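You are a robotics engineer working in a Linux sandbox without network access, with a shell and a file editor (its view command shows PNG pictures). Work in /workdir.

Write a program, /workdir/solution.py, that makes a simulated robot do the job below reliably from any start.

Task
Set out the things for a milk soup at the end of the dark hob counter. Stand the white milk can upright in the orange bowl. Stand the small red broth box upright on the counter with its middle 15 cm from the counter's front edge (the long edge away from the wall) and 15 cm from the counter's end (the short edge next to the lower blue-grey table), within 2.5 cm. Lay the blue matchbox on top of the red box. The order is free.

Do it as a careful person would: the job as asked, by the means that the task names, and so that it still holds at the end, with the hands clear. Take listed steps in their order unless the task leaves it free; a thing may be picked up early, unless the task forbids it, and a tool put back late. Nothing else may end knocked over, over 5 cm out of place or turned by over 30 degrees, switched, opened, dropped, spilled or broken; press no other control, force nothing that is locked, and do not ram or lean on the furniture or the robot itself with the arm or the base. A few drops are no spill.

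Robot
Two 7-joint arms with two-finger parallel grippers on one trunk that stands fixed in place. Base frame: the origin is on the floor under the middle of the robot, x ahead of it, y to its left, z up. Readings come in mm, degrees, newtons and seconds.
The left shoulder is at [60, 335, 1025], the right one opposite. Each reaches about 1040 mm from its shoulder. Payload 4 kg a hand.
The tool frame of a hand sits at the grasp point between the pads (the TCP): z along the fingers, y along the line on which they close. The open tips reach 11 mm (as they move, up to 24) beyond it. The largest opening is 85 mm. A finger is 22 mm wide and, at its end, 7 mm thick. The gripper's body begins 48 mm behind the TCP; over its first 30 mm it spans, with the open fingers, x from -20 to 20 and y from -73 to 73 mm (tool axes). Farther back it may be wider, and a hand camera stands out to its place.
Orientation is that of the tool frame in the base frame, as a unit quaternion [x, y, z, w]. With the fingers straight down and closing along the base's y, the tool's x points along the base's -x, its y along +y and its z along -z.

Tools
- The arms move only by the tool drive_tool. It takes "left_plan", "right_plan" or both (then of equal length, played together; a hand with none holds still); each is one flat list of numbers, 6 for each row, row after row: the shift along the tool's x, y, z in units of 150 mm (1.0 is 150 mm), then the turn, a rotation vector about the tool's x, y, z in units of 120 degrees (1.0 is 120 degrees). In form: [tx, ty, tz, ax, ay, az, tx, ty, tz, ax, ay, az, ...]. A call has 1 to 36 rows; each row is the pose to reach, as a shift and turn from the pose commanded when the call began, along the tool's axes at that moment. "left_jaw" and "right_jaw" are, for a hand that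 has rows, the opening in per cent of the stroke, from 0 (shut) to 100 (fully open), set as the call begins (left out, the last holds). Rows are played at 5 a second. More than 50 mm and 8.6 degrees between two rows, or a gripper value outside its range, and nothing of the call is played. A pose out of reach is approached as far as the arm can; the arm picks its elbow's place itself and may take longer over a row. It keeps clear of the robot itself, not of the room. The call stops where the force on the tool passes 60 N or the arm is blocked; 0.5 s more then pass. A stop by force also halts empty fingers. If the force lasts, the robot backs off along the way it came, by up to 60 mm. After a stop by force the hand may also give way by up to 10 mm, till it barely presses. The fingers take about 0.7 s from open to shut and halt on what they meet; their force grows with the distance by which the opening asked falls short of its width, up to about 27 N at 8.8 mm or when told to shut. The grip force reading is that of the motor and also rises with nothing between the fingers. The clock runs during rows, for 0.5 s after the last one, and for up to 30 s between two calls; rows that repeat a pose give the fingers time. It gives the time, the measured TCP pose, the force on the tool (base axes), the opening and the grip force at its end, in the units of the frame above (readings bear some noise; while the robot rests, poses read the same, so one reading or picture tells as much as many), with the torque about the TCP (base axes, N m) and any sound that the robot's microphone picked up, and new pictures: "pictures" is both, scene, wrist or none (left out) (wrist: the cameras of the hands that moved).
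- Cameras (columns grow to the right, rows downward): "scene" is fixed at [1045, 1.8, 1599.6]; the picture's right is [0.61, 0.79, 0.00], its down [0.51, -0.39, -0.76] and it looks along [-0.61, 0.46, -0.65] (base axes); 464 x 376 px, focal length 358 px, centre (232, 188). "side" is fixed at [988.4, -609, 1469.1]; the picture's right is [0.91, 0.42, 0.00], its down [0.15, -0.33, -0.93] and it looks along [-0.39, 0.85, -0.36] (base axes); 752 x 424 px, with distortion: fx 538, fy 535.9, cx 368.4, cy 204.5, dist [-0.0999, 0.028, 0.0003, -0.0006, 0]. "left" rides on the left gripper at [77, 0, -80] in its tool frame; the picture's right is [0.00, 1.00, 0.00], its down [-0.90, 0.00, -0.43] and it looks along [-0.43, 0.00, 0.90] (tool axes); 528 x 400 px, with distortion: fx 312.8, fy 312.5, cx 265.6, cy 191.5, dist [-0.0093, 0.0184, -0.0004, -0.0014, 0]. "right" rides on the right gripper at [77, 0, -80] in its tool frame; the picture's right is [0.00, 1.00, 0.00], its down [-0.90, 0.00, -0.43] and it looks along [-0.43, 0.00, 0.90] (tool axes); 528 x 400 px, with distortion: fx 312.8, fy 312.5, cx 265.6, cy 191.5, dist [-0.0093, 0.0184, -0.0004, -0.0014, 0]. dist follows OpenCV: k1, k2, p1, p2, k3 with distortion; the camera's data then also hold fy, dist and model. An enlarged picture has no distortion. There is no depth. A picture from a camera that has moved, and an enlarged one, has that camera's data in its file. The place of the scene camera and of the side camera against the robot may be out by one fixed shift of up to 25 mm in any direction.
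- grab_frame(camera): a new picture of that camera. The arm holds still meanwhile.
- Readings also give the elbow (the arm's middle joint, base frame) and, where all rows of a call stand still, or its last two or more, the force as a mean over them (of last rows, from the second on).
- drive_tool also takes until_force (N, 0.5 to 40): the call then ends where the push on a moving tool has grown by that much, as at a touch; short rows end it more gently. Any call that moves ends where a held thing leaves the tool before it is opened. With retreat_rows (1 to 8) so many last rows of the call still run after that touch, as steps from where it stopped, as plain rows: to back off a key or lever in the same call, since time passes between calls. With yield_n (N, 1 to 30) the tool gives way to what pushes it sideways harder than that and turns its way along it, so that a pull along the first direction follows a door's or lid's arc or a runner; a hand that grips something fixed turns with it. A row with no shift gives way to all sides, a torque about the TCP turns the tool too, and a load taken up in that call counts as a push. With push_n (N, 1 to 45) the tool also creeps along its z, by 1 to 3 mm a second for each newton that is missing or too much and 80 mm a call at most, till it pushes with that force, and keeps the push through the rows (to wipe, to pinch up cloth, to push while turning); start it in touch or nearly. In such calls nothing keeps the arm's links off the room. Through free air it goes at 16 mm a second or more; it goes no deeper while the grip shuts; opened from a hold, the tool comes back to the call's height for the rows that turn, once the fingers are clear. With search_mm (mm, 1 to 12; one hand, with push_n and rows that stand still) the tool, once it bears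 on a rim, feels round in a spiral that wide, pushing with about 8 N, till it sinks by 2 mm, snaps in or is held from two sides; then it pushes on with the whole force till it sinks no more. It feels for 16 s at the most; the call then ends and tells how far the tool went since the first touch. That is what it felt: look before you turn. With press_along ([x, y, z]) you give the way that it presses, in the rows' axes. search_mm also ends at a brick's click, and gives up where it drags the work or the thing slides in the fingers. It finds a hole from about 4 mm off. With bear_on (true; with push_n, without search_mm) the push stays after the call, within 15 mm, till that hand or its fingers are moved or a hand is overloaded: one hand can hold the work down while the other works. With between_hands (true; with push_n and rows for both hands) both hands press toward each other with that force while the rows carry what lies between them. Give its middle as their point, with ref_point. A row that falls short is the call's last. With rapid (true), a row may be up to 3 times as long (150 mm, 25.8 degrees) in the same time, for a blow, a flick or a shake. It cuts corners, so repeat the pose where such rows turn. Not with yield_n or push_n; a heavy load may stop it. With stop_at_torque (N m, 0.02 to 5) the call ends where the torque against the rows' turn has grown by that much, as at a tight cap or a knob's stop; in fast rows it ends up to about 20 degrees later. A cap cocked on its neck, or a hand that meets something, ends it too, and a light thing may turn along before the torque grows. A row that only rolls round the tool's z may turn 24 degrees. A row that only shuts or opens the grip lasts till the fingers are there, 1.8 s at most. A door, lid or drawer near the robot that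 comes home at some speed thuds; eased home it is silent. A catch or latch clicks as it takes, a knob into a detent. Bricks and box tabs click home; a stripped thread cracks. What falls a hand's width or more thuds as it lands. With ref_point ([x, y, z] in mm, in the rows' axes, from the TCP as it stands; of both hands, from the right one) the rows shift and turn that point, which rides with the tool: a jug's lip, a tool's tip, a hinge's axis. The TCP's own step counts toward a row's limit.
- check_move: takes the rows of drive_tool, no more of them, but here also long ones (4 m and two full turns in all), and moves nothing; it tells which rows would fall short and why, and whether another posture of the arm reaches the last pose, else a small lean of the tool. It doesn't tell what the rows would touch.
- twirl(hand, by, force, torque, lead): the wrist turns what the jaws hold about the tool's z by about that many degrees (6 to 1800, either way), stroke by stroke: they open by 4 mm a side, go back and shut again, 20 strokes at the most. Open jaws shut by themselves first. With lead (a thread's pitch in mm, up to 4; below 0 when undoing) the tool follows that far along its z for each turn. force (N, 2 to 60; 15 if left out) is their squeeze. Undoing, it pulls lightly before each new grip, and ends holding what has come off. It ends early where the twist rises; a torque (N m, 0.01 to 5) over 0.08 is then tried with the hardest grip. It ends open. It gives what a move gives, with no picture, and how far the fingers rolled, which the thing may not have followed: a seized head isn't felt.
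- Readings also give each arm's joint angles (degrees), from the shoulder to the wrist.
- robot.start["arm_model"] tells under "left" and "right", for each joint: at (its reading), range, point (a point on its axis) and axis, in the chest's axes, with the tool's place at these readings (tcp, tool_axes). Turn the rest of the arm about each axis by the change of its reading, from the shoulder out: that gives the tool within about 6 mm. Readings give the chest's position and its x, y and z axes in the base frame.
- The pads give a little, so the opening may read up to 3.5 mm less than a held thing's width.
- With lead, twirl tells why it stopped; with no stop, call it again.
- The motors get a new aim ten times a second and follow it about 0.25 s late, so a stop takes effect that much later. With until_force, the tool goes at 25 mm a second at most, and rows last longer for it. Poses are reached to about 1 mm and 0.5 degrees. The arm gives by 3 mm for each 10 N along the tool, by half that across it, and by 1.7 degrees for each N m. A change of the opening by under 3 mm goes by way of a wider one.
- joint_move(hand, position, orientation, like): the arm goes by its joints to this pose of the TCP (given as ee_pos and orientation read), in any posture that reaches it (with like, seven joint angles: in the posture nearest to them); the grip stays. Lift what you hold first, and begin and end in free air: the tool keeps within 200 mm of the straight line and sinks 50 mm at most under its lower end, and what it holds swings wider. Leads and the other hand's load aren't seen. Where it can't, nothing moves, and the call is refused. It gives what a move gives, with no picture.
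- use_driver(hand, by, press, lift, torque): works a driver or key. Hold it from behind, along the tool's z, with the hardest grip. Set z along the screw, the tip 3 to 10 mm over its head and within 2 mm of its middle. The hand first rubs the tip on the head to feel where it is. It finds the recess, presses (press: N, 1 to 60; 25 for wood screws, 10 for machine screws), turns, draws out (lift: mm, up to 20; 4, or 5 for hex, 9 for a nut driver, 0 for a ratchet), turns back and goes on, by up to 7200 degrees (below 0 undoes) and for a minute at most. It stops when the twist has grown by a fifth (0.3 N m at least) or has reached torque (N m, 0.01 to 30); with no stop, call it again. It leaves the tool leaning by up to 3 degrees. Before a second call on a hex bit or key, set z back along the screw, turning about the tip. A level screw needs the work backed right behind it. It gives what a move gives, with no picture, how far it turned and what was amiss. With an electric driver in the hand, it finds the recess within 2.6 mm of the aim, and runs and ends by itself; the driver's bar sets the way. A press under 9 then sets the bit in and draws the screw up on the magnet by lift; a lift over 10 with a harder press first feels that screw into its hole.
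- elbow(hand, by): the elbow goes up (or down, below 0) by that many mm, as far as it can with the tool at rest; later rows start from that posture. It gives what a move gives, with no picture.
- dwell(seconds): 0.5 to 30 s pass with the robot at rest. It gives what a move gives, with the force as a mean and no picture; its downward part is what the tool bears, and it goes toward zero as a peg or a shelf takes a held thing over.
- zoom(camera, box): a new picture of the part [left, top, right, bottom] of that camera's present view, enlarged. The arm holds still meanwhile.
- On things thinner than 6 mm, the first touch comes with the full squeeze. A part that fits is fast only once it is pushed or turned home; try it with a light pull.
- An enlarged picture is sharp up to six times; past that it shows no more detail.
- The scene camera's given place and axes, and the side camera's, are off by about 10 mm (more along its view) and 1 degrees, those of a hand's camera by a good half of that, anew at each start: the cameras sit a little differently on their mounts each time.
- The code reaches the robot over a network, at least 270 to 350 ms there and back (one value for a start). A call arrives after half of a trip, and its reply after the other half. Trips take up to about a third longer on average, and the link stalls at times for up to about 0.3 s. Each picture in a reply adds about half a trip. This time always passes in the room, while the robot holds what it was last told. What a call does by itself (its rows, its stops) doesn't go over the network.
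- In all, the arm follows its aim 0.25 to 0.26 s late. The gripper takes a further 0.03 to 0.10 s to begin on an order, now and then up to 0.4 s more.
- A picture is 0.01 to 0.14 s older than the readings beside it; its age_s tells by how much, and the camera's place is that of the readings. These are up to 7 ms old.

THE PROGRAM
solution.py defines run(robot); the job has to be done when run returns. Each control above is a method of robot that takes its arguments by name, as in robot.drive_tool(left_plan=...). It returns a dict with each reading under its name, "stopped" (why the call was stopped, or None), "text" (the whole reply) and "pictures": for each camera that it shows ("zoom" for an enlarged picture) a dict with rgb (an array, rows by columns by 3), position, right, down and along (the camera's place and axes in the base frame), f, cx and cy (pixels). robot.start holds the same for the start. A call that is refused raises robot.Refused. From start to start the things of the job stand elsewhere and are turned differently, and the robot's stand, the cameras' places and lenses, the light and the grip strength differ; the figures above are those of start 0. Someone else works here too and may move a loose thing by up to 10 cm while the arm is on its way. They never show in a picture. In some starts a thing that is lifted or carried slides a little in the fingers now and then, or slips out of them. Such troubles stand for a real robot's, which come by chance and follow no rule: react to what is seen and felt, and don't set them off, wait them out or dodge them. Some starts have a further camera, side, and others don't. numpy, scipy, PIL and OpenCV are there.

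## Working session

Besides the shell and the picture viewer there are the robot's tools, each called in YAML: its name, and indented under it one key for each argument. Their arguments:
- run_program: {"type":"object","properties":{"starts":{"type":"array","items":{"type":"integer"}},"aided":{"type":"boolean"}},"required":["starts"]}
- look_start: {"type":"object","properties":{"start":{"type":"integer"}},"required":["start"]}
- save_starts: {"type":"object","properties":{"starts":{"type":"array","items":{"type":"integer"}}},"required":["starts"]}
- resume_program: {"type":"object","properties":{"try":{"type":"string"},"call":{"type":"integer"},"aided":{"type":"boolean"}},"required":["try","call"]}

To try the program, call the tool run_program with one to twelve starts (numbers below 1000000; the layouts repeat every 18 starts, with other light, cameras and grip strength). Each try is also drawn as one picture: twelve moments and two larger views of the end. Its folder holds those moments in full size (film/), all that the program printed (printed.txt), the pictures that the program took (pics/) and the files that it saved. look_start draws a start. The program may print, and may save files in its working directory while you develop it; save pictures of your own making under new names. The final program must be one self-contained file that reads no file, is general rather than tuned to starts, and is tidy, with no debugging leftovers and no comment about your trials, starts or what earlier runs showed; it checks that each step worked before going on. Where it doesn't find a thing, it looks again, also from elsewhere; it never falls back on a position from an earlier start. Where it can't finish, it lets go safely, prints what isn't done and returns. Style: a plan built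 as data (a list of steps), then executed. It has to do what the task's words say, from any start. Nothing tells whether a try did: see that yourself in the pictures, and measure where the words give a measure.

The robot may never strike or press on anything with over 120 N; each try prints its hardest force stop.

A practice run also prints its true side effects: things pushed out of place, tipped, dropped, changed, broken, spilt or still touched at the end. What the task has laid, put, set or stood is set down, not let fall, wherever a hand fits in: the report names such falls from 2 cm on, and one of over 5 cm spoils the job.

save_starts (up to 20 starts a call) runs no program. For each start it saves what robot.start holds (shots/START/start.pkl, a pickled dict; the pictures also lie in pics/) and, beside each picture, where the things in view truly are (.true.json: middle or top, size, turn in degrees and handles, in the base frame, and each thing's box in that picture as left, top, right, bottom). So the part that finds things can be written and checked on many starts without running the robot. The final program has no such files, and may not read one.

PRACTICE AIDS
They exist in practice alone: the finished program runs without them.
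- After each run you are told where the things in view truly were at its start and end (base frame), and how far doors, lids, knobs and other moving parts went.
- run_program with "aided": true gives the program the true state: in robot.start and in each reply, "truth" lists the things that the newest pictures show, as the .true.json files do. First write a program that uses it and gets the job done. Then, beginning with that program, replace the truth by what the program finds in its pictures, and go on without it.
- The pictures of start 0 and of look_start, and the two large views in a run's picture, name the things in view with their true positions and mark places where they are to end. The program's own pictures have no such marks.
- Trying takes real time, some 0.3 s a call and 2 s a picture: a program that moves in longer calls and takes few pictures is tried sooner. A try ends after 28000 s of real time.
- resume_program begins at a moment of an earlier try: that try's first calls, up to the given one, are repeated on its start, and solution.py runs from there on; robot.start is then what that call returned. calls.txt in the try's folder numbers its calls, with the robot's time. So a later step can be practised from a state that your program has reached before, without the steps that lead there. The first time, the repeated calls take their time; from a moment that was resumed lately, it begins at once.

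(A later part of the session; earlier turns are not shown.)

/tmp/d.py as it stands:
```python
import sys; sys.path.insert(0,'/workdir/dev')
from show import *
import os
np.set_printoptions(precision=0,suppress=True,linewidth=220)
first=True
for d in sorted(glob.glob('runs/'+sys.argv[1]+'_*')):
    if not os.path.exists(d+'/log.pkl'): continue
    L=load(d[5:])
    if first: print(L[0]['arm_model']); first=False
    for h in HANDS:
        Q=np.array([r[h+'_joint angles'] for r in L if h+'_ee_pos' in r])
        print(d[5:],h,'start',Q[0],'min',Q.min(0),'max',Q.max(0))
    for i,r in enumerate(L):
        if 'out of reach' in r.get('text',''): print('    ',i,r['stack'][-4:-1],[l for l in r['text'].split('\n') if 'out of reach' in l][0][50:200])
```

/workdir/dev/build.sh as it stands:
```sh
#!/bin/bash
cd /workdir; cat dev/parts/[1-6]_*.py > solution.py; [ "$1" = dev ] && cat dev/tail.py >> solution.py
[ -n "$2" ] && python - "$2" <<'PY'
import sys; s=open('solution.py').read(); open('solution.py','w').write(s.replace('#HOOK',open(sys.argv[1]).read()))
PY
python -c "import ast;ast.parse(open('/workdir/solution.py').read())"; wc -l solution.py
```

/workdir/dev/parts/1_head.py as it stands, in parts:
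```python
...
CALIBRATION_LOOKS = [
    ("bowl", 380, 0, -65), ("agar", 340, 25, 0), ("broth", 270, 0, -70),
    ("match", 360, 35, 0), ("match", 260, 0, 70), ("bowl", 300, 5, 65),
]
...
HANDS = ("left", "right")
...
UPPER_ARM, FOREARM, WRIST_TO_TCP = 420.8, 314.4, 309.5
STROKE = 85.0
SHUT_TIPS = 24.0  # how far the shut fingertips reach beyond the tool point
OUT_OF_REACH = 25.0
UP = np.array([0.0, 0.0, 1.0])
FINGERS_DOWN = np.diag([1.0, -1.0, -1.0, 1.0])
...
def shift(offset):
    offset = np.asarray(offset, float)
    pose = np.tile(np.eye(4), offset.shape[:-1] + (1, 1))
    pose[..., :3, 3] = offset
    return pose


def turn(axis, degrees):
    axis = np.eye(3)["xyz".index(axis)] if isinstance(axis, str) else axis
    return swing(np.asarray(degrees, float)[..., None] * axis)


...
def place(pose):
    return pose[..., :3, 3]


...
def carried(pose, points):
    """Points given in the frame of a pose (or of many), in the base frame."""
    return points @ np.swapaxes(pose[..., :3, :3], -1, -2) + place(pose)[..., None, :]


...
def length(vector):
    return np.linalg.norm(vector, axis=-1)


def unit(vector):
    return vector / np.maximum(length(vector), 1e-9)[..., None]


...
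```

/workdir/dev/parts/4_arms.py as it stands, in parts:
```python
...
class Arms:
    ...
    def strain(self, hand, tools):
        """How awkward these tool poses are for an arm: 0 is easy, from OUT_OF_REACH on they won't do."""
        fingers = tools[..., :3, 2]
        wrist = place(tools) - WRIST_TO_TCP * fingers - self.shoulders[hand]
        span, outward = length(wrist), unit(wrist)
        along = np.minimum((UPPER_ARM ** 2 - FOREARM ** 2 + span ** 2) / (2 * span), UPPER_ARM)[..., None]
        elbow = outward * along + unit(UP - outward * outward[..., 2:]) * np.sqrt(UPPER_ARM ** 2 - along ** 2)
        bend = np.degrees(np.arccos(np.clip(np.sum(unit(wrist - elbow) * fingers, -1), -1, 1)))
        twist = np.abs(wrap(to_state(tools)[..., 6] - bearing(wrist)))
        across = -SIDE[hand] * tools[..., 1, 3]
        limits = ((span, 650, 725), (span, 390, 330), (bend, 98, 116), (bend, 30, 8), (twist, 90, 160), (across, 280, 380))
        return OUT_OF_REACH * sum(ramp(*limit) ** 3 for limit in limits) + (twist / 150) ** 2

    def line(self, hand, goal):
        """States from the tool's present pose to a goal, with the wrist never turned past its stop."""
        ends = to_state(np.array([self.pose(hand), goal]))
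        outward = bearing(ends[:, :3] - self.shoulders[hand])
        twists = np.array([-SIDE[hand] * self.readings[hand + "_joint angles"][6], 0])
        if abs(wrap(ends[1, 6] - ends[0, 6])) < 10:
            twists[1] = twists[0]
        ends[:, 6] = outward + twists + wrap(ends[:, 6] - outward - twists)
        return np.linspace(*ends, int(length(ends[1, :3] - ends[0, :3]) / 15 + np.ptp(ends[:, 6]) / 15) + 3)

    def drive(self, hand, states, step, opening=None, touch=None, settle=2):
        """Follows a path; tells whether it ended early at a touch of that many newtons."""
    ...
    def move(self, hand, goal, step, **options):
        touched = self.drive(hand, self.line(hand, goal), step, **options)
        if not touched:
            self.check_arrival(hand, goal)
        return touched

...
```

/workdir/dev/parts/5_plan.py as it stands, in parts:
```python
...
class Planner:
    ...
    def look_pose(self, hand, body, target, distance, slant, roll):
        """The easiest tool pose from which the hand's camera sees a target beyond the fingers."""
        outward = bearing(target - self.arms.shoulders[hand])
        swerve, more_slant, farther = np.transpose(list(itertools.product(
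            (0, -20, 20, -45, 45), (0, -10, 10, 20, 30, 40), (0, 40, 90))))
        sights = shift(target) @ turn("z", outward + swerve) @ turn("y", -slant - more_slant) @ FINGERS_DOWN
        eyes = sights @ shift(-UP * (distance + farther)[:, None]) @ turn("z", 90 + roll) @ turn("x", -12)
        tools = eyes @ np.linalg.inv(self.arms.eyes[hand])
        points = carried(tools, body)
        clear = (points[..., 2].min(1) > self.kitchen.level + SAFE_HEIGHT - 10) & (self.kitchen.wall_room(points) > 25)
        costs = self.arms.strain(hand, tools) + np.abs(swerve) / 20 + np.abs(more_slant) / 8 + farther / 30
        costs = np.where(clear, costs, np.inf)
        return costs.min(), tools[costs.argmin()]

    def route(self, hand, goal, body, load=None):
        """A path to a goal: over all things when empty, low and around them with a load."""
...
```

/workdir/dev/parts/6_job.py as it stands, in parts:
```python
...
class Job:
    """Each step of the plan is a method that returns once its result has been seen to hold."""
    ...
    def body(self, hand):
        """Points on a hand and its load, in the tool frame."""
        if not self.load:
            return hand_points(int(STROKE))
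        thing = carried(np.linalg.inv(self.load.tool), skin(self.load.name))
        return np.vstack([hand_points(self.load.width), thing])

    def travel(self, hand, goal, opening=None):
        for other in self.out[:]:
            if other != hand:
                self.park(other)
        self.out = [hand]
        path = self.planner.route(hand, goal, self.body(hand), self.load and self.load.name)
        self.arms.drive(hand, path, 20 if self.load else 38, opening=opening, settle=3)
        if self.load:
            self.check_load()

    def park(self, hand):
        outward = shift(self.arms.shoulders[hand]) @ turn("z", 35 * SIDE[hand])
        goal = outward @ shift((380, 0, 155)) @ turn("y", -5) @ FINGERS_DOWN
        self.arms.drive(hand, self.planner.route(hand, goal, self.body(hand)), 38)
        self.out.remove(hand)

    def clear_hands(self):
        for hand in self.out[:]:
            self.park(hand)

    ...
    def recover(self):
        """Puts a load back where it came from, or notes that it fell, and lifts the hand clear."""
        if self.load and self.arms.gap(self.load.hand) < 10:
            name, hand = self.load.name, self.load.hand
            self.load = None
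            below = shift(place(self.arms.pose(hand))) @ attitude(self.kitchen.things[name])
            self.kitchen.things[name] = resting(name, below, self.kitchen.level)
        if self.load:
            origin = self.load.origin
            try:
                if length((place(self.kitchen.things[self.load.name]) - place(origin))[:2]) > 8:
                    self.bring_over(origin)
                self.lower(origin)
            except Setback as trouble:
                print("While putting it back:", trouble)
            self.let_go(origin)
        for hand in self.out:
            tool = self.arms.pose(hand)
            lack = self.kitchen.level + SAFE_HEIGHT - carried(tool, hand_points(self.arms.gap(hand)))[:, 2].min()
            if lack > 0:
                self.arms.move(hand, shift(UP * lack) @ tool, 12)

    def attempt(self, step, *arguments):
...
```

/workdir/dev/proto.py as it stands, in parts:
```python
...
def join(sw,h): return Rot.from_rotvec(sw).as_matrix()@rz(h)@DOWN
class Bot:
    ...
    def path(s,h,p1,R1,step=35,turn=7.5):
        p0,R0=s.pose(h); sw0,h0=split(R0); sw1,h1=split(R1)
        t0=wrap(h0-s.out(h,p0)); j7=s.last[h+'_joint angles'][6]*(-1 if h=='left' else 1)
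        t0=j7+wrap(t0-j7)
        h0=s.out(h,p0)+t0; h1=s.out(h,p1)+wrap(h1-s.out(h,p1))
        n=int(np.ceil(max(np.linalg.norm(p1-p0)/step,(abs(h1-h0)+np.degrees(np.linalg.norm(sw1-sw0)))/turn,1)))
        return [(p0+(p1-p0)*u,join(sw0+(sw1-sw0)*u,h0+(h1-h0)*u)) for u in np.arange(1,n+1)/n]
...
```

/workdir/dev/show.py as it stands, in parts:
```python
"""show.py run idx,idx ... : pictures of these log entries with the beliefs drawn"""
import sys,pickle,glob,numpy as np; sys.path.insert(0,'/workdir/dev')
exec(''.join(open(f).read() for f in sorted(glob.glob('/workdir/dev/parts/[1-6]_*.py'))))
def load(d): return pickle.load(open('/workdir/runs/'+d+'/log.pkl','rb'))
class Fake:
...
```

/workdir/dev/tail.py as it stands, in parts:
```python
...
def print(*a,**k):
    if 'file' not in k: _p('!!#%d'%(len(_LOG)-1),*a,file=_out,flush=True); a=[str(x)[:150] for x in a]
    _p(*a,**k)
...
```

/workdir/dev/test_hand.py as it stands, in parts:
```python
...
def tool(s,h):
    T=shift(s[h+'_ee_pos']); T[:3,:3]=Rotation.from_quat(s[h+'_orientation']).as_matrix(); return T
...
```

```bash
cd /workdir && cat > dev/edit.py <<'E'
def sub(f,a,b):
    s=open('/workdir/dev/parts/'+f).read(); assert s.count(a)==1,(f,a,s.count(a)); open('/workdir/dev/parts/'+f,'w').write(s.replace(a,b))
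def between(f,a,b,new):
    s=open('/workdir/dev/parts/'+f).read(); i=s.index(a); j=s.index(b,i); open('/workdir/dev/parts/'+f,'w').write(s[:i]+new+s[j:])
E
python - <<'E'
import sys; sys.path.insert(0,'/workdir/dev')
from edit import *
sub('1_head.py','STROKE = 85.0\n','PARKED_JOINTS = [-35, 15, 0, 70, 0, 95, 0]\nSTROKE = 85.0\n')
sub('4_arms.py','''        twist = np.abs(''','''        lean = 90 - np.degrees(np.arctan2(elbow[..., 2], np.sum(elbow * unit(wrist * (1, 1, 0)), -1)))
        twist = np.abs(''')
sub('4_arms.py','''        limits = ((span, 650, 725), (span, 390, 330), (bend, 98, 116), (bend, 30, 8), (twist, 90, 160), (across, 280, 380))
''','''        limits = ((span, 650, 725), (span, 390, 330), (bend, 98, 116), (bend, 30, 8),
                  (lean, 18, -22), (twist, 90, 160), (across, 280, 380))
''')
sub('4_arms.py','''    def line(self, hand, goal):''','''    def winding(self, hand):
        """How far the joints that roll the arm have drifted: at 1 little play is left before their stops."""
        return np.max(np.abs(self.readings[hand + "_joint angles"][:5:2]) / (130, 80, 110))

    def unwind(self, hand, tool):
        try:
            self.readings = self.robot.joint_move(hand=hand, position=place(tool).tolist(), like=PARKED_JOINTS,
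                                                  orientation=Rotation.from_matrix(tool[:3, :3]).as_quat().tolist())
        except self.robot.Refused as refusal:
            print(f"The {hand} arm keeps its posture: {refusal}")

    def line(self, hand, goal):''')
sub('5_plan.py','(0, -20, 20, -45, 45), (0, -10, 10, 20, 30, 40), (0, 40, 90))))','(0, -20, 20, -45, 45, -70, 70), range(-30, 41, 10), (0, 40, 90))))')
sub('6_job.py','''            if other != hand:
                self.park(other)''','''            if other != hand or not self.load and self.arms.winding(hand) > 1:
                self.park(other)''')
sub('6_job.py','''        goal = outward @ shift((380, 0, 155)) @ turn("y", -5) @ FINGERS_DOWN
        self.arms.drive(hand, self.planner.route(hand, goal, self.body(hand)), 38)
''','''        goal = outward @ shift((430, 0, 135)) @ FINGERS_DOWN
        self.arms.drive(hand, self.planner.route(hand, goal, self.body(hand)), 38)
        if self.arms.winding(hand) > 0.45:
            self.arms.unwind(hand, goal)
''')
sub('6_job.py','''                self.arms.move(hand, shift(UP * lack) @ tool, 12)
''','''                self.arms.drive(hand, self.arms.line(hand, shift(UP * lack) @ tool), 12)
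        self.clear_hands()
''')
sub('6_job.py','and lifts the hand clear.','and takes the hand away.')
E
cat > dev/test_looks.py <<'E'
import sys,json; sys.path.insert(0,'/workdir/dev')
from show import *
N={'evaporated milk can':'can','melamine bowl':'bowl','broth cube box':'broth','safety match box':'match','agar powder box':'agar'}
def truth_job(s):
    st=pickle.load(open(f'/workdir/shots/{s}/start.pkl','rb')); j=Job(Fake([st]))
    for f in glob.glob(f'/workdir/shots/{s}/**/*.true.json',recursive=True):
        T=json.load(open(f)); T=T if isinstance(T,list) else T.get('things',T.get('truth'))
        for t in T:
            if t['name'] in N: j.kitchen.things[N[t['name']]]=shift(t['centre'])@turn('z',t['yaw'])
            if 'end top' in t['name']: j.kitchen.counter=shift(t['top'])@turn('z',t['yaw']+180)@shift((-290,-230,0))
    return j
def lean(j,h,t):
    w=place(t)-WRIST_TO_TCP*t[:3,2]-j.arms.shoulders[h]; s=length(w)
    return 90-np.degrees(np.arcsin(w[2]/s)+np.arccos(min(1,(UPPER_ARM**2-FOREARM**2+s*s)/(2*s*UPPER_ARM))))
if __name__=='__main__':
  for s in range(18):
    j=truth_job(s); out=[]
    if j.kitchen.counter is None: print(s,'no counter'); continue
    for h in HANDS:
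        o=[]
        for n,*w in CALIBRATION_LOOKS:
            if n not in j.kitchen.things: o.append('  --  '); continue
            c,t=j.planner.look_pose(h,j.body(h),place(j.kitchen.things[n]),*w); o.append('%2.0f/%3.0f'%(min(c,99),lean(j,h,t)))
        out.append(' '.join(o))
    o=[]
    for p in carried(j.kitchen.counter, np.array([[190, 110, 0], [50, 40, 0], [100, 190, 0]])):
        c,t,h=min([(*j.planner.look_pose(h,j.body(h),p,380,0,0),h) for h in HANDS],key=lambda x:x[0]); o.append('%s%2.0f/%3.0f'%(h[0],c,lean(j,h,t)))
    print('%2d'%s,' | '.join(out),'|',' '.join(o))
E
python dev/test_looks.py
```

```text
 0  3/ 15  1/  6  0/ 27  4/  7  0/ 15  2/ 32 |  6/ 38 41/ 60 36/ 44  3/ 35 17/ 46  8/ 39 | l 1/  6 l 1/  5 r 1/ 22
 1  5/ 35   --    3/ 32  3/ 20  1/ 32  4/ 36 |  4/ 29   --    4/ 38  1/  9  2/ 37  4/ 36 | r 0/  8 l 1/ 12 l 0/ 14
 2  4/ 26   --    1/ 30  3/ 12  0/ 24  3/ 29 |  3/ 22   --    3/ 31  3/ 22  1/ 36  2/ 32 | r 0/ 18 l 1/ 26 l 0/ 15
 3  4/ 30   --    2/ 32  3/ 14  0/ 27  4/ 36 |  3/ 24   --    3/ 32  3/ 19  1/ 38  1/ 31 | r 1/  6 l 1/ 19 l 0/ 20
 4  3/ 20   --    0/ 22  6/  5  1/  7  2/ 29 |  3/ 23   --    3/ 32  2/  5  2/ 37  2/ 33 | r 0/ 11 l 0/ 22 l 0/  9
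 5  2/ 17   --    2/ 31  4/  8  0/ 16  0/ 24 |  2/ 25   --    4/ 36  3/ 24  2/ 33  1/ 32 | r 0/ 15 l 1/ 16 l 0/ 20
 6  4/ 23   --    1/ 32  3/ 12  0/ 24  3/ 35 |  3/ 29   --    3/ 34  3/ 23  1/ 37  2/ 32 | r 0/ 15 l 1/ 16 l 0/ 19
 7  4/ 24   --    1/ 35  3/ 12  0/ 24  3/ 33 |  3/ 17   --    2/ 31  3/ 17  0/ 34  2/ 26 | r 0/ 15 l 1/ 16 l 0/ 20
 8  3/ 26   --    2/ 36  3/  9  0/ 18  2/ 29 |  3/ 19   --    3/ 34  3/ 18  0/ 35  2/ 28 | r 0/ 15 l 1/ 16 l 0/ 19
 9  4/ 25   --    0/ 28  4/  7  0/ 14  3/ 38 |  3/ 20   --    2/ 34  3/ 21  1/ 34  2/ 29 | r 0/ 15 l 1/ 16 l 0/ 19
10  4/ 22   --    3/ 36  3/ 13  0/ 26  3/ 34 |  3/ 25   --    4/ 39  2/  7  2/ 34  2/ 35 | r 0/ 18 l 1/ 26 l 0/ 14
11  4/ 20   --    0/ 34  3/  9  0/ 18  3/ 31 |  2/ 24   --    1/ 32  3/ 10  0/ 20  0/ 31 | r 1/  6 l 1/ 19 l 0/ 20
12  4/ 26  0/  7  0/ 31  5/  5  1/  8  3/ 29 |  3/ 18  0/ 25  3/ 31  3/ 18  0/ 36  2/ 27 | r 0/ 11 l 0/ 22 l 0/  9
13  3/ 22   --    1/ 30  3/ 13  0/ 26  2/ 32 |  2/ 24   --    2/ 34  3/ 17  0/ 34  1/ 31 | r 0/  8 l 1/ 13 l 0/ 14
14  3/ 19   --    0/ 31  4/  7  0/ 13  2/ 29 |  2/ 20   --    3/ 34  3/ 20  1/ 33  1/ 27 | r 0/ 11 l 0/ 21 l 0/  9
15  3/ 21   --    2/ 31  3/ 13  0/ 27  2/ 31 |  2/ 25   --    3/ 34  3/ 19  1/ 37  1/ 32 | r 1/  6 l 1/ 19 l 0/ 20
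16  3/ 15   --    0/ 27  4/  8  0/ 15  1/ 31 |  3/ 24   --    2/ 37  3/ 22  1/ 36  1/ 31 | r 0/ 11 l 0/ 22 l 0/  9
17  3/ 16   --    0/ 32  4/  8  0/ 15  2/ 26 |  2/ 25   --    2/ 31  3/ 11  0/ 23  1/ 32 | r 1/  6 l 1/ 18 l 0/ 20
```

```bash
cd /workdir && cat > dev/outs.sh <<'E'
#!/bin/bash
cd /workdir; for d in runs/$1_*; do echo "== $d"; grep -v -e 'locate.*err \[ *-\?[0-3]\.[0-9]* *-\? *[0-3]\.[0-9]* *-\?[01]\.[0-9]* *\] up1.0/0' -e find_things -e '  corner' $d/out.txt | sed 's/array//g; s/up1.0\/0//g; s/cpu[0-9].*//; s/{.left.*})\?,//' | cut -c1-200 | awk '/ sag /{s=s" "$4; next} {if(s!=""){print "      sag" s; s=""} print}'; done
E
chmod +x dev/outs.sh; dev/outs.sh 009 | grep -v "start4" | grep -v "fell short" | grep -v recover; dev/build.sh dev
```

```text
== runs/009_start1
#47 t142 calibrate (['left', 'right'], 16, '897.4') 
#65 t200 find_corner (9, 'corner err [ 2.5 -0.5 -2.6] 0.0') 
#69 t216 feel_counter ('899.9',  [('bowl', 'err [ 0.2  1.  -0.1] '), ('broth', 'err [ 0.   0.8 -0.1] '), ('match', 'err [-0.2  0.6 -0.1] '), ('agar', 'err [ 0.1  0.7 -0.1] '), ('can', 'err [-0.2  2.  
#73 t230 best_move can right w74 tilt 45>45 off [-2.   0.5 22.1] strain 0.1 0.0 crowd 0.0 0.0 
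      sag 14 11
#85 t257 lower 36.8 
      sag 44
#94 t274 best_move broth right w30 tilt 40>40 off [-6.7  0.   8. ] strain 0.1 0.2 crowd 0.0 0.0 
      sag 1 4
#104 t302 lower -0.8 
#112 t320 best_move match left w36 tilt 10>10 off [ 4.4  0.  25.1] strain 0.1 0.1 crowd 0.0 2.1 
      sag 0 0
#126 t357 lower 3.4 
!!#143 Done: the can stands in the bowl, the broth box on its spot and the matchbox lies on top.
peak MB 261 cpu 80
== runs/009_start3
#39 t119 calibrate (['left', 'right'], 16, '897.4') 
#45 t143 find_corner (3, 'corner err [ 2.5  1.5 -2.6] 0.0') 
#49 t159 feel_counter ('900.0',  [('bowl', 'err [-0.2  0.  -0. ] '), ('broth', 'err [ 0.   0.5 -0. ] '), ('match', 'err [-0.3 -0.3 -0. ] '), ('agar', 'err [ 0.5 -0.4 -0. ] '), ('can', 'err [ 0.5 -1.  
#54 t179 best_move can right w74 tilt 52>52 off [-2.1 -1.2 25.8] strain 0.4 0.1 crowd 0.0 0.0 
      sag -5 -1
#67 t210 lower 0.6 
#75 t228 best_move broth right w30 tilt 30>30 off [-3.   0.   5.2] strain 0.1 0.1 crowd 0.0 0.0 
      sag 14 10
#85 t255 lower 0.9 
#93 t273 best_move match right w36 tilt -0>-0 off [ 0. -0. 24.] strain 0.3 0.1 crowd 0.0 1.8 
      sag 1 0
#106 t306 lower -0.3 
!!#128 Done: the can stands in the bowl, the broth box on its spot and the matchbox lies on top.
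peak MB 253 cpu 64
#12 t42 locate ('bowl', 'left', 'err [0.2 4.  0. ] ') 
#17 t60 locate ('broth', 'right', 'err [-3.  4.  0.] ') 
#19 t64 locate ('match', 'right', 'err [-1.9  4.2  0. ] ') 
#44 t142 calibrate (['left', 'right'], 16, '902.5') 
#50 t166 find_corner (3, 'corner err [ 2.5 -2.5  2.5] 0.0') 
!!#71 Not done: put can bowl
!!#71 Not done: put broth spot
!!#71 Not done: put match broth
peak MB 213 cpu 41
== runs/009_start5
#39 t122 calibrate (['left', 'right'], 16, '898.8') 
#45 t147 find_corner (3, 'corner err [ 0.5  2.5 -1.2] 0.0') 
#49 t164 feel_counter ('899.9',  [('bowl', 'err [-0.1  0.6 -0.1] '), ('broth', 'err [ 0.1  0.7 -0.1] '), ('match', 'err [-0.3  1.5 -0.1] '), ('agar', 'err [-0.6  0.8 -0.1] '), ('can', 'err [-0.8  0.7 
#53 t178 best_move can right w74 tilt 60>60 off [-2.6  0.  25.5] strain 0.4 0.1 crowd 0.0 0.0 
      sag 0 -2
#66 t210 lower 0.4 
#74 t228 best_move broth left w30 tilt 10>10 off [-3.9  0.  22.2] strain 0.0 0.0 crowd 1.0 0.0 
      sag 3 0
#85 t265 lower -1.1 
#93 t281 best_move match right w55 tilt 10>10 off [-0.  -3.9 22.2] strain 0.1 0.0 crowd 0.0 2.4 
      sag -4 0
#107 t320 lower 0.0 
!!#124 Done: the can stands in the bowl, the broth box on its spot and the matchbox lies on top.
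peak MB 249 cpu 64
== runs/009_start6
#8 t32 locate ('can', 'right', 'err [4.5 2.2 0. ] ') 
#15 t48 locate ('bowl', 'left', 'err [-7.6 -1.8  0. ] ') 
#19 t58 locate ('broth', 'left', 'err [-7.6 -1.8  0. ] ') 
#21 t62 locate ('match', 'left', 'err [-6.9 -2.9  0. ] ') 
#46 t140 calibrate (['left', 'right'], 16, '900.1') 
#52 t164 find_corner (3, 'corner err [0.5 2.5 0.1] 0.0') 
#56 t180 feel_counter ('900.0',  [('bowl', 'err [-1.4 -0.2 -0. ] '), ('broth', 'err [-1.2 -0.3 -0. ] '), ('match', 'err [-1.6 -0.2 -0. ] '), ('agar', 'err [-1.2 -0.3 -0. ] '), ('can', 'err [-0.9 -0.9 
#60 t193 best_move can right w74 tilt 52>52 off [-2.1 -1.2 25.8] strain 0.6 0.1 crowd 0.0 0.0 
      sag -1 -3
#73 t223 lower 0.9 
#81 t240 best_move broth right w30 tilt 30>30 off [-4.5  0.   7.8] strain 0.1 0.1 crowd 0.0 0.0 
!!#85 Setback in put broth spot: the red broth box has moved
#90 t266 best_move broth right w30 tilt 40>40 off [2.9 0.  3.4] strain 0.1 0.1 crowd 0.0 0.0 
      sag 10 9
#100 t295 lower 0.4 
#108 t312 best_move match right w36 tilt 10>10 off [-4.4  0.  25.1] strain 0.2 0.1 crowd 0.0 2.1 
      sag -3 -4
#121 t343 lower 2.8 
!!#138 Done: the can stands in the bowl, the broth box on its spot and the matchbox lies on top.
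peak MB 252 cpu 69
== runs/009_start7
#41 t127 calibrate (['left', 'right'], 16, '897.7') 
#47 t153 find_corner (3, 'corner err [ 3.5  2.5 -2.3] 0.0') 
#51 t168 feel_counter ('899.9',  [('bowl', 'err [-0.1 -0.7 -0.1] '), ('broth', 'err [ 0.9 -0.3 -0.1] '), ('match', 'err [-0.3  0.3 -0.1] '), ('agar', 'err [ 0.5 -0.2 -0.1] '), ('can', 'err [ 0.1 -2.  
#55 t182 best_move can right w74 tilt 45>45 off [-2.  -0.5 22.1] strain 0.0 0.1 crowd 0.0 0.0 
      sag 3 -3
#69 t223 lower 0.1 
#77 t240 best_move broth right w30 tilt 10>10 off [-0.8  0.   4.4] strain 0.1 0.0 crowd 0.0 0.0 
!!#81 Setback in put broth spot: the red broth box has moved
#84 t262 best_move broth right w30 tilt 20>20 off [-10.3   0.   28.2] strain 0.1 0.0 crowd 0.0 0.0 
      sag -2 0
#94 t289 lower 0.1 
#102 t305 best_move match right w36 tilt -0>-0 off [ 0. -0. 24.] strain 0.1 0.0 crowd 0.0 1.8 
      sag -1 0
#115 t337 lower 0.8 
!!#132 Done: the can stands in the bowl, the broth box on its spot and the matchbox lies on top.
peak MB 250 cpu 66
== runs/009_start9
#8 t31 locate ('can', 'left', 'err [-6.2  2.7  0. ] ') 
#10 t36 locate ('bowl', 'left', 'err [-6.2  5.   0. ] ') 
#15 t52 locate ('broth', 'right', 'err [-1.6  8.3  0. ] ') 
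#17 t57 locate ('match', 'right', 'err [0.2 8.4 0. ] ') 
#42 t131 calibrate (['left', 'right'], 16, '899.0') 
#48 t156 find_corner (3, 'corner err [ 0.5  2.5 -1. ] 0.0') 
#52 t171 feel_counter ('900.0',  [('bowl', 'err [-1.5  0.5 -0. ] '), ('broth', 'err [-1.  -0.2 -0. ] '), ('match', 'err [-1.1  0.3 -0. ] '), ('agar', 'err [-0.8 -0.  -0. ] '), ('can', 'err [-0.3 -0.1 
#56 t184 best_move can left w74 tilt 60>60 off [-2.6  0.  25.5] strain 0.1 0.1 crowd 0.0 0.0 
      sag 0 -1
#69 t215 lower 2.6 
#77 t233 best_move broth left w30 tilt 10>10 off [-3.4  0.  19.2] strain 0.0 0.0 crowd 0.0 0.0 
      sag 4 3
#87 t260 lower -1.4 
#95 t276 best_move match left w36 tilt 10>10 off [ 4.4  0.  25.1] strain 0.4 0.0 crowd 0.0 2.1 
      sag 2 5
#108 t308 lower 1.3 
!!#125 Done: the can stands in the bowl, the broth box on its spot and the matchbox lies on top.
peak MB 248 cpu 63
1384 solution.py
```

run_program:
  starts: [4,10,11,12,14,15,16,17]
  aided: true

```text
start 4: the program ran to its end; ended at 471 s after 155 calls; force stops 0; side effects: none; picture: runs/010_start4/film.png
truly, at the start (base frame, mm): evaporated milk can middle [860.0, 89.0, 950.0], turned 43.0 degrees; melamine bowl middle [673.0, 23.0, 931.0], turned -44.0 degrees; broth cube box middle [541.0, 214.0, 925.0], turned 180.0 degrees; hob counter end top top [620.0, 30.0, 900.0], turned 180.0 degrees; safety match box middle [430.0, 235.0, 908.0], turned 180.0 degrees
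truly, at the end (base frame, mm): evaporated milk can middle [673.0, 22.0, 954.0], turned 68.0 degrees; melamine bowl middle [673.0, 23.0, 931.0], turned -44.0 degrees; broth cube box middle [482.0, -52.0, 925.0], turned -135.0 degrees; hob counter end top top [620.0, 30.0, 900.0], turned 180.0 degrees; safety match box middle [480.0, -52.0, 958.0], turned 45.0 degrees; far hob right knob middle [570.0, 591.0, 917.0], turned to 0.0 degrees (shut 0.0, open 160.0); far hob left knob middle [570.0, 688.0, 917.0], turned to 0.0 degrees (shut 0.0, open 160.0); utensil caddy middle [430.0, -570.0, 790.0], turned 180.0 degrees; mesh food cover middle [740.0, -630.0, 868.0], turned 180.0 degrees
truly, parts that move: far hob right knob turns from 0 (shut) to 160 (open) degrees: 0 at the start, 0 to 0 on the way, 0 at the end; far hob left knob turns from 0 (shut) to 160 (open) degrees: 0 at the start, 0 to 0 on the way, 0 at the end
Setback in put can bowl: the white milk can has moved
Done: the can stands in the bowl, the broth box on its spot and the matchbox lies on top.

start 10: the program ran to its end; ended at 393 s after 130 calls; force stops 0; side effects: none; picture: runs/010_start10/film.png
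truly, at the start (base frame, mm): evaporated milk can middle [947.0, -110.0, 950.0], turned -100.0 degrees; melamine bowl middle [738.0, -88.0, 931.0], turned -6.0 degrees; broth cube box middle [749.0, 141.0, 925.0], turned 180.0 degrees; hob counter end top top [670.0, 30.0, 900.0], turned 180.0 degrees; safety match box middle [559.0, 159.0, 908.0], turned 142.0 degrees
truly, at the end (base frame, mm): evaporated milk can middle [738.0, -87.0, 954.0], turned -130.0 degrees; melamine bowl middle [738.0, -88.0, 931.0], turned -6.0 degrees; broth cube box middle [531.0, -49.0, 925.0], turned 135.0 degrees; hob counter end top top [670.0, 30.0, 900.0], turned 180.0 degrees; safety match box middle [529.0, -48.0, 958.0], turned 135.0 degrees; far hob right knob middle [620.0, 591.0, 917.0], turned to 0.0 degrees (shut 0.0, open 160.0); far hob left knob middle [620.0, 688.0, 917.0], turned to 0.0 degrees (shut 0.0, open 160.0); utensil caddy middle [480.0, -570.0, 790.0], turned 180.0 degrees
truly, parts that move: far hob right knob turns from 0 (shut) to 160 (open) degrees: 0 at the start, 0 to 0 on the way, 0 at the end; far hob left knob turns from 0 (shut) to 160 (open) degrees: 0 at the start, 0 to 0 on the way, 0 at the end
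Done: the can stands in the bowl, the broth box on its spot and the matchbox lies on top.

start 11: the program ran to its end; ended at 417 s after 136 calls; force stops 0; side effects: none; picture: runs/010_start11/film.png
truly, at the start (base frame, mm): evaporated milk can middle [861.0, -127.0, 950.0], turned -3.0 degrees; melamine bowl middle [652.0, -178.0, 931.0], turned -66.0 degrees; broth cube box middle [548.0, 28.0, 925.0], turned 180.0 degrees; hob counter end top top [620.0, -70.0, 900.0], turned 180.0 degrees; safety match box middle [397.0, 8.0, 908.0], turned 159.0 degrees
truly, at the end (base frame, mm): evaporated milk can middle [652.0, -178.0, 954.0], turned -18.0 degrees; melamine bowl middle [652.0, -178.0, 931.0], turned -66.0 degrees; broth cube box middle [483.0, -148.0, 925.0], turned -150.0 degrees; hob counter end top top [620.0, -70.0, 900.0], turned 180.0 degrees; safety match box middle [484.0, -148.0, 958.0], turned -149.0 degrees; far hob left knob middle [570.0, 588.0, 917.0], turned to 0.0 degrees (shut 0.0, open 160.0); far hob right knob middle [570.0, 491.0, 917.0], turned to 0.0 degrees (shut 0.0, open 160.0); utensil caddy middle [430.0, -670.0, 790.0], turned 180.0 degrees
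truly, parts that move: far hob right knob turns from 0 (shut) to 160 (open) degrees: 0 at the start, 0 to 0 on the way, 0 at the end; far hob left knob turns from 0 (shut) to 160 (open) degrees: 0 at the start, 0 to 0 on the way, 0 at the end
Done: the can stands in the bowl, the broth box on its spot and the matchbox lies on top.

start 12: the program ran to its end; ended at 425 s after 140 calls; force stops 0; side effects: none; picture: runs/010_start12/film.png
truly, at the start (base frame, mm): evaporated milk can middle [851.0, 63.0, 950.0], turned 57.0 degrees; melamine bowl middle [694.0, -94.0, 931.0], turned -8.0 degrees; broth cube box middle [591.0, 153.0, 925.0], turned 180.0 degrees; hob counter end top top [620.0, 30.0, 900.0], turned 180.0 degrees; safety match box middle [403.0, 146.0, 908.0], turned 137.0 degrees; agar powder box middle [744.0, 150.0, 950.0], turned 180.0 degrees
truly, at the end (base frame, mm): evaporated milk can middle [694.0, -94.0, 954.0], turned -15.0 degrees; melamine bowl middle [694.0, -94.0, 931.0], turned -8.0 degrees; broth cube box middle [484.0, -48.0, 925.0], turned 136.0 degrees; hob counter end top top [620.0, 30.0, 900.0], turned 180.0 degrees; safety match box middle [483.0, -47.0, 958.0], turned -44.0 degrees; far hob right knob middle [570.0, 591.0, 917.0], turned to 0.0 degrees (shut 0.0, open 160.0); far hob left knob middle [570.0, 688.0, 917.0], turned to 0.0 degrees (shut 0.0, open 160.0); utensil caddy middle [430.0, -570.0, 790.0], turned 180.0 degrees; mesh food cover middle [740.0, -630.0, 868.0], turned 180.0 degrees
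truly, parts that move: far hob right knob turns from 0 (shut) to 160 (open) degrees: 0 at the start, 0 to 0 on the way, 0 at the end; far hob left knob turns from 0 (shut) to 160 (open) degrees: 0 at the start, 0 to 0 on the way, 0 at the end
Setback in put can bowl: the white milk can has moved
Done: the can stands in the bowl, the broth box on its spot and the matchbox lies on top.

start 14: the program ran to its end; ended at 466 s after 152 calls; force stops 0; side effects: none; picture: runs/010_start14/film.png
truly, at the start (base frame, mm): evaporated milk can middle [865.0, -31.0, 950.0], turned -102.0 degrees; melamine bowl middle [625.0, -54.0, 931.0], turned -113.0 degrees; broth cube box middle [598.0, 174.0, 925.0], turned 180.0 degrees; hob counter end top top [620.0, 30.0, 900.0], turned 180.0 degrees; safety match box middle [444.0, 146.0, 908.0], turned -143.0 degrees
truly, at the end (base frame, mm): evaporated milk can middle [624.0, -55.0, 954.0], turned -118.0 degrees; melamine bowl middle [625.0, -54.0, 931.0], turned -113.0 degrees; broth cube box middle [484.0, -50.0, 925.0], turned -150.0 degrees; hob counter end top top [620.0, 30.0, 900.0], turned 180.0 degrees; safety match box middle [484.0, -49.0, 958.0], turned -150.0 degrees; far hob right knob middle [570.0, 591.0, 917.0], turned to 0.0 degrees (shut 0.0, open 160.0); far hob left knob middle [570.0, 688.0, 917.0], turned to 0.0 degrees (shut 0.0, open 160.0); utensil caddy middle [430.0, -570.0, 790.0], turned 180.0 degrees; mesh food cover middle [740.0, -630.0, 868.0], turned 180.0 degrees
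truly, parts that move: far hob right knob turns from 0 (shut) to 160 (open) degrees: 0 at the start, 0 to 0 on the way, 0 at the end; far hob left knob turns from 0 (shut) to 160 (open) degrees: 0 at the start, 0 to 0 on the way, 0 at the end
Setback in put broth spot: the red broth box has moved
Done: the can stands in the bowl, the broth box on its spot and the matchbox lies on top.

start 15: the program ran to its end; ended at 429 s after 143 calls; force stops 0; side effects: none; picture: runs/010_start15/film.png
truly, at the start (base frame, mm): evaporated milk can middle [848.0, -253.0, 950.0], turned 119.0 degrees; melamine bowl middle [624.0, -77.0, 931.0], turned -106.0 degrees; broth cube box middle [687.0, 62.0, 925.0], turned -180.0 degrees; hob counter end top top [620.0, -70.0, 900.0], turned -180.0 degrees; safety match box middle [513.0, 57.0, 908.0], turned 28.0 degrees
truly, at the end (base frame, mm): evaporated milk can middle [625.0, -76.0, 954.0], turned 179.0 degrees; melamine bowl middle [625.0, -76.0, 931.0], turned -106.0 degrees; broth cube box middle [483.0, -149.0, 925.0], turned 150.0 degrees; hob counter end top top [620.0, -70.0, 900.0], turned -180.0 degrees; safety match box middle [483.0, -148.0, 958.0], turned -31.0 degrees; far hob left knob middle [570.0, 588.0, 917.0], turned to 0.0 degrees (shut 0.0, open 160.0); far hob right knob middle [570.0, 492.0, 917.0], turned to 0.0 degrees (shut 0.0, open 160.0); utensil caddy middle [430.0, -670.0, 790.0], turned -180.0 degrees
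truly, parts that move: far hob right knob turns from 0 (shut) to 160 (open) degrees: 0 at the start, 0 to 0 on the way, 0 at the end; far hob left knob turns from 0 (shut) to 160 (open) degrees: 0 at the start, 0 to 0 on the way, 0 at the end
Setback in put can bowl: the white milk can has moved
Done: the can stands in the bowl, the broth box on its spot and the matchbox lies on top.

start 16: the program ran to its end; ended at 365 s after 126 calls; force stops 0; side effects: none; picture: runs/010_start16/film.png
truly, at the start (base frame, mm): evaporated milk can middle [774.0, -112.0, 950.0], turned -38.0 degrees; melamine bowl middle [623.0, 0.0, 931.0], turned 180.0 degrees; broth cube box middle [554.0, 129.0, 925.0], turned 180.0 degrees; hob counter end top top [620.0, 30.0, 900.0], turned 180.0 degrees; safety match box middle [469.0, 152.0, 908.0], turned 143.0 degrees
truly, at the end (base frame, mm): evaporated milk can middle [622.0, -1.0, 954.0], turned -53.0 degrees; melamine bowl middle [622.0, 0.0, 931.0], turned 180.0 degrees; broth cube box middle [481.0, -50.0, 925.0], turned -150.0 degrees; hob counter end top top [620.0, 30.0, 900.0], turned 180.0 degrees; safety match box middle [480.0, -49.0, 958.0], turned -151.0 degrees; far hob right knob middle [570.0, 591.0, 917.0], turned to 0.0 degrees (shut 0.0, open 160.0); far hob left knob middle [570.0, 688.0, 917.0], turned to 0.0 degrees (shut 0.0, open 160.0); utensil caddy middle [430.0, -570.0, 790.0], turned 180.0 degrees; mesh food cover middle [740.0, -630.0, 868.0], turned 180.0 degrees
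truly, parts that move: far hob right knob turns from 0 (shut) to 160 (open) degrees: 0 at the start, 0 to 0 on the way, 0 at the end; far hob left knob turns from 0 (shut) to 160 (open) degrees: 0 at the start, 0 to 0 on the way, 0 at the end
Done: the can stands in the bowl, the broth box on its spot and the matchbox lies on top.

start 17: the program ran to its end; ended at 440 s after 142 calls; force stops 0; side effects: none; picture: runs/010_start17/film.png
truly, at the start (base frame, mm): evaporated milk can middle [819.0, -119.0, 950.0], turned -15.0 degrees; melamine bowl middle [608.0, -45.0, 931.0], turned -81.0 degrees; broth cube box middle [560.0, 72.0, 925.0], turned -180.0 degrees; hob counter end top top [620.0, -70.0, 900.0], turned -180.0 degrees; safety match box middle [392.0, 45.0, 908.0], turned -17.0 degrees; far hob right knob middle [570.0, 492.0, 917.0], turned to 0.0 degrees (shut 0.0, open 160.0)
truly, at the end (base frame, mm): evaporated milk can middle [607.0, -45.0, 954.0], turned -1.0 degrees; melamine bowl middle [608.0, -45.0, 931.0], turned -81.0 degrees; broth cube box middle [482.0, -153.0, 925.0], turned -105.0 degrees; hob counter end top top [620.0, -70.0, 900.0], turned -180.0 degrees; safety match box middle [483.0, -154.0, 958.0], turned -105.0 degrees; far hob left knob middle [570.0, 588.0, 917.0], turned to 0.0 degrees (shut 0.0, open 160.0); far hob right knob middle [570.0, 492.0, 917.0], turned to 0.0 degrees (shut 0.0, open 160.0); utensil caddy middle [430.0, -670.0, 790.0], turned -180.0 degrees
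truly, parts that move: far hob right knob turns from 0 (shut) to 160 (open) degrees: 0 at the start, 0 to 0 on the way, 0 at the end; far hob left knob turns from 0 (shut) to 160 (open) degrees: 0 at the start, 0 to 0 on the way, 0 at the end
Setback in put match broth: the blue matchbox has moved
Done: the can stands in the bowl, the broth box on its spot and the matchbox lies on top.
```

```bash
cd /workdir; dev/outs.sh 010 | grep -v -e recover -e 'best_move.*crowd 0.0 0.0' -e '^#[0-9]\?[0-9] t[0-9][0-9] locate' | cut -c1-170; python /tmp/d.py 010 | tail -n +2 | cut -c1-200; for d in runs/010_*; do grep -c joint_move $d/calls.txt; done; grep -h "keeps its" runs/010_*/printed.txt | head
```

```text
== runs/010_start10
#43 t141 calibrate (['left', 'right'], 16, '899.4') 
#49 t167 find_corner (3, 'corner err [ 0.5  0.5 -0.6] 0.0') 
#53 t184 feel_counter ('900.0',  [('bowl', 'err [-1.3  0.6 -0. ] '), ('broth', 'err [-1.   0.7 -0. ] '), ('match', 'err [-1.   0.9 -0. ] '), ('agar', 'err [-1.2  1.1 -0. 
      sag -4 0
#71 t239 lower 0.9 
      sag -6 -7
#90 t292 lower 1.1 
#99 t317 best_move match left w36 tilt 10>10 off [-4.4  0.  25.1] strain 0.0 0.0 crowd 0.0 2.1 
      sag -1 -1
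#113 t355 lower 1.3 
!!#130 Done: the can stands in the bowl, the broth box on its spot and the matchbox lies on top.
peak MB 247 cpu 70
== runs/010_start11
#41 t138 calibrate (['left', 'right'], 16, '900.0') 
#55 t194 find_corner (6, 'corner err [2.5 1.5 0. ] 0.0') 
#59 t212 feel_counter ('899.9',  [('bowl', 'err [-0.3  0.1 -0.1] '), ('broth', 'err [-0.6 -0.3 -0.1] '), ('match', 'err [-0.  -0.1 -0.1] '), ('agar', 'err [-0.3 -0.3 -0.1
      sag 3 -4
#76 t256 lower -0.0 
      sag 3 1
#94 t302 lower 0.1 
#103 t327 best_move match right w36 tilt -0>-0 off [-0.  0. 24.] strain 0.2 0.0 crowd 0.0 1.8 
      sag -1 0
#117 t366 lower 0.5 
!!#136 Done: the can stands in the bowl, the broth box on its spot and the matchbox lies on top.
peak MB 251 cpu 80
== runs/010_start12
#41 t136 calibrate (['left', 'right'], 16, '901.2') 
#47 t160 find_corner (3, 'corner err [ 6.  -0.3  1.2] 1.0') 
#51 t177 feel_counter ('899.7',  [('bowl', 'err [-0.7 -0.1 -0.3] '), ('broth', 'err [ 0.2 -0.5 -0.3] '), ('match', 'err [-0.7  0.  -0.3] '), ('agar', 'err [-0.3 -0.4 -0.3
!!#58 Setback in put can bowl: the white milk can has moved
      sag 0 -2
#80 t256 lower 0.9 
      sag 6 3
#100 t316 lower -0.7 
#109 t340 best_move match right w36 tilt -0>-0 off [-0.  0. 24.] strain 0.3 0.3 crowd 0.0 1.8 
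      sag 1 0
#123 t377 lower -0.3 
!!#140 Done: the can stands in the bowl, the broth box on its spot and the matchbox lies on top.
peak MB 252 cpu 75
== runs/010_start14
#46 t153 calibrate (['left', 'right'], 16, '899.8') 
#52 t180 find_corner (3, 'corner err [ 2.5  0.5 -0.2] 0.0') 
#56 t197 feel_counter ('900.0',  [('bowl', 'err [-1.3  0.2 -0. ] '), ('broth', 'err [-0.   0.1 -0. ] '), ('match', 'err [-0.9  0.1 -0. ] '), ('agar', 'err [-1.  -0.2 -0. 
      sag -6 -7
#73 t244 lower -0.6 
!!#88 Setback in put broth spot: the red broth box has moved
      sag -3 -1
#106 t349 lower 0.1 
#115 t375 best_move match right w36 tilt 10>10 off [-4.4  0.  25.1] strain 0.0 0.0 crowd 0.0 2.1 
      sag -2 3
#128 t406 lower 0.5 
!!#152 Done: the can stands in the bowl, the broth box on its spot and the matchbox lies on top.
peak MB 255 cpu 83
== runs/010_start15
#42 t132 calibrate (['left', 'right'], 16, '900.6') 
#48 t156 find_corner (3, 'corner err [2.5 1.5 0.6] 0.0') 
#52 t173 feel_counter ('899.8',  [('bowl', 'err [-0.1 -0.1 -0.2] '), ('broth', 'err [ 0.2  0.1 -0.2] '), ('match', 'err [ 0.   0.  -0.2] '), ('agar', 'err [ 0.4  0.3 -0.2
!!#62 Setback in put can bowl: the white milk can has moved
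      sag 3 -3
#84 t268 lower 0.6 
#92 t286 best_move broth right w30 tilt 30>30 off [-11.3   0.   19.5] strain 0.1 0.2 crowd 0.2 0.0 
      sag 2 -1
#102 t316 lower 0.4 
#111 t342 best_move match right w36 tilt -0>-0 off [ 0. -0. 24.] strain 0.0 0.1 crowd 0.0 1.8 
      sag -1 -2
#125 t381 lower -0.0 
!!#143 Done: the can stands in the bowl, the broth box on its spot and the matchbox lies on top.
peak MB 255 cpu 81
== runs/010_start16
#40 t126 calibrate (['left', 'right'], 16, '900.7') 
#46 t149 find_corner (3, 'corner err [2.5 0.5 0.7] 0.0') 
#50 t166 feel_counter ('899.9',  [('bowl', 'err [-1.  -0.1 -0.1] '), ('broth', 'err [-0.5 -0.3 -0.1] '), ('match', 'err [-0.7  0.3 -0.1] '), ('agar', 'err [-0.9 -0.8 -0.1
      sag 2 -4
#67 t211 lower -0.9 
      sag 4 -2
#86 t266 lower -0.1 
#94 t285 best_move match left w36 tilt -0>-0 off [ 0. -0. 24.] strain 0.0 0.2 crowd 0.0 1.8 
      sag -1 1
#108 t323 lower 0.7 
!!#126 Done: the can stands in the bowl, the broth box on its spot and the matchbox lies on top.
peak MB 256 cpu 70
== runs/010_start17
#40 t134 calibrate (['left', 'right'], 16, '899.6') 
#46 t158 find_corner (3, 'corner err [ 2.5 -1.5 -0.4] 0.0') 
#50 t175 feel_counter ('900.1',  [('bowl', 'err [-0.3  0.7  0.1] '), ('broth', 'err [-0.3  0.4  0.1] '), ('match', 'err [-0.3  0.4  0.1] '), ('agar', 'err [-0.5  0.6  0.1
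      sag 0 -2
#69 t232 lower -0.8 
      sag 1 -3
#87 t278 lower -0.4 
#97 t307 best_move match right w36 tilt -0>-0 off [-0.  0. 24.] strain 0.2 0.1 crowd 0.0 1.8 
!!#103 Setback in put match broth: the blue matchbox has moved
#109 t350 best_move match right w55 tilt -0>-0 off [-0. -0. 21.] strain 0.0 0.1 crowd 0.0 2.1 
      sag 0 -1
#124 t392 lower -1.3 
!!#142 Done: the can stands in the bowl, the broth box on its spot and the matchbox lies on top.
peak MB 251 cpu 79
== runs/010_start4
#46 t152 calibrate (['left', 'right'], 16, '901.2') 
#58 t198 find_corner (6, 'corner err [ 2.5 -2.5  1.2] 0.0') 
#62 t216 feel_counter ('899.8',  [('bowl', 'err [-1.  -0.8 -0.2] '), ('broth', 'err [-0.7 -0.2 -0.2] '), ('match', 'err [-0.8 -0.4 -0.2] '), ('agar', 'err [-0.9 -0.2 -0.2
!!#69 Setback in put can bowl: the white milk can has moved
      sag 2 -4
#91 t296 lower 2.0 
      sag 5 5
#110 t351 lower 1.7 
#119 t376 best_move match right w55 tilt 20>20 off [-0.  -7.7 21.1] strain 0.1 0.4 crowd 0.1 4.3 
      sag 2 1
#132 t412 lower 0.8 
!!#155 Done: the can stands in the bowl, the broth box on its spot and the matchbox lies on top.
peak MB 258 cpu 86
010_start10 left start [-16.  13. -46.  77.   9.  94. 151.] min [-87.   7. -90.  49.  -8.  40. -96.] max [ 42.  47.  26. 102.  36. 100. 151.]
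010_start10 right start [ 31.   7.  -4.  66.   0. 107. 146.] min [-35.   2. -42.  48. -12.  -7. -81.] max [ 89.  64.  57. 112.  54. 107. 146.]
010_start11 left start [ 26.   8. -10.  66.   1. 106. 144.] min [ -35.    2.  -39.   53.  -19.   33. -117.] max [ 79.  33.  38. 108.  46. 106. 144.]
010_start11 right start [-16.  14. -48.  77.  10.  94. 150.] min [ -63.    7.  -59.   50.  -37.   37. -101.] max [ 35.  52.   0. 106.  74. 104. 150.]
     22 ['calibrate', 'look', 'travel'] rm can: row 12 (row 12: the arm would meet the robot's body; short by 11.0 mm and 2.0 degrees)
010_start12 left start [-18.  13. -49.  78.  10.  94. 150.] min [ -38.    5.  -52.   47.  -14.   14. -130.] max [ 63.  59.  42. 112.  43.  99. 150.]
010_start12 right start [ 33.   8.  -3.  80.   0.  93. 144.] min [-34.   2. -63.  52. -35.  35. -87.] max [ 61.  48.  43. 101.  29.  99. 144.]
     36 ['calibrate', 'look', 'travel'] rm can: row 13 (row 13: the arm would meet the robot's body; short by 16.0 mm and 2.0 degrees)
010_start14 left start [ 18.   3. -13.  71.   1. 106. 149.] min [ -35.    2.  -41.   48.  -25.  -12. -130.] max [ 91.  60.  63. 111.  48. 106. 149.]
010_start14 right start [ 33.   6.   0.  68.   0. 106. 147.] min [ -35.    2.  -47.   48.  -13.   29. -110.] max [ 82.  42.  44. 111.  56. 106. 147.]
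010_start15 left start [ 32.   9.  -5.  78.   1.  93. 142.] min [ -34.    2.  -40.   48.  -13.   33. -120.] max [ 62.  48.  42. 105.  53.  99. 142.]
010_start15 right start [-42.  10. -68.  76.  10. 100. 156.] min [ -50.    4.  -68.   48.   -8.   16. -111.] max [ 71.  54.  35. 112.  58. 100. 156.]
010_start16 left start [ 27.   2.  -3.  77.   0. 102. 150.] min [ -34.    1.  -35.   51.  -28.   20. -127.] max [ 57.  52.  38. 109.  48. 102. 150.]
010_start16 right start [ -6.  14. -39.  75.   9.  94. 149.] min [ -31.    7.  -39.   50.   -3.   30. -108.] max [ 84.  46.  10. 108.  55.  98. 149.]
010_start17 left start [ -6.  14. -39.  74.   9.  94. 149.] min [ -34.    5.  -39.   49.  -18.   33. -122.] max [ 67.  46.  42. 111.  45.  99. 149.]
010_start17 right start [-38.  14. -69.  81.  13.  94. 150.] min [ -64.    6.  -76.   47.   -2.   33. -106.] max [ 53.  53.   7. 107.  53.  99. 150.]
     22 ['calibrate', 'look', 'travel'] arm can: row 21 (row 21: the arm would meet the robot's body; short by 6.0 mm and 2.0 degrees)
     35 ['calibrate', 'look', 'travel'] rm can: row 12 (row 12: the arm would meet the robot's body; short by 12.0 mm and 2.0 degrees)
010_start4 left start [ 50.  -6.  22.  77.   2. 109. 153.] min [ -34.   -6.  -28.   52.  -47.   30. -132.] max [ 66.  43.  62. 113.  54. 109. 153.]
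010_start4 right start [ 38.  12.  -2.  74.   0.  94. 140.] min [-35.   2. -59.  48. -17.  14. -95.] max [ 80.  54.  56. 114.  60. 100. 140.]
3
2
2
4
1
2
3
4
```

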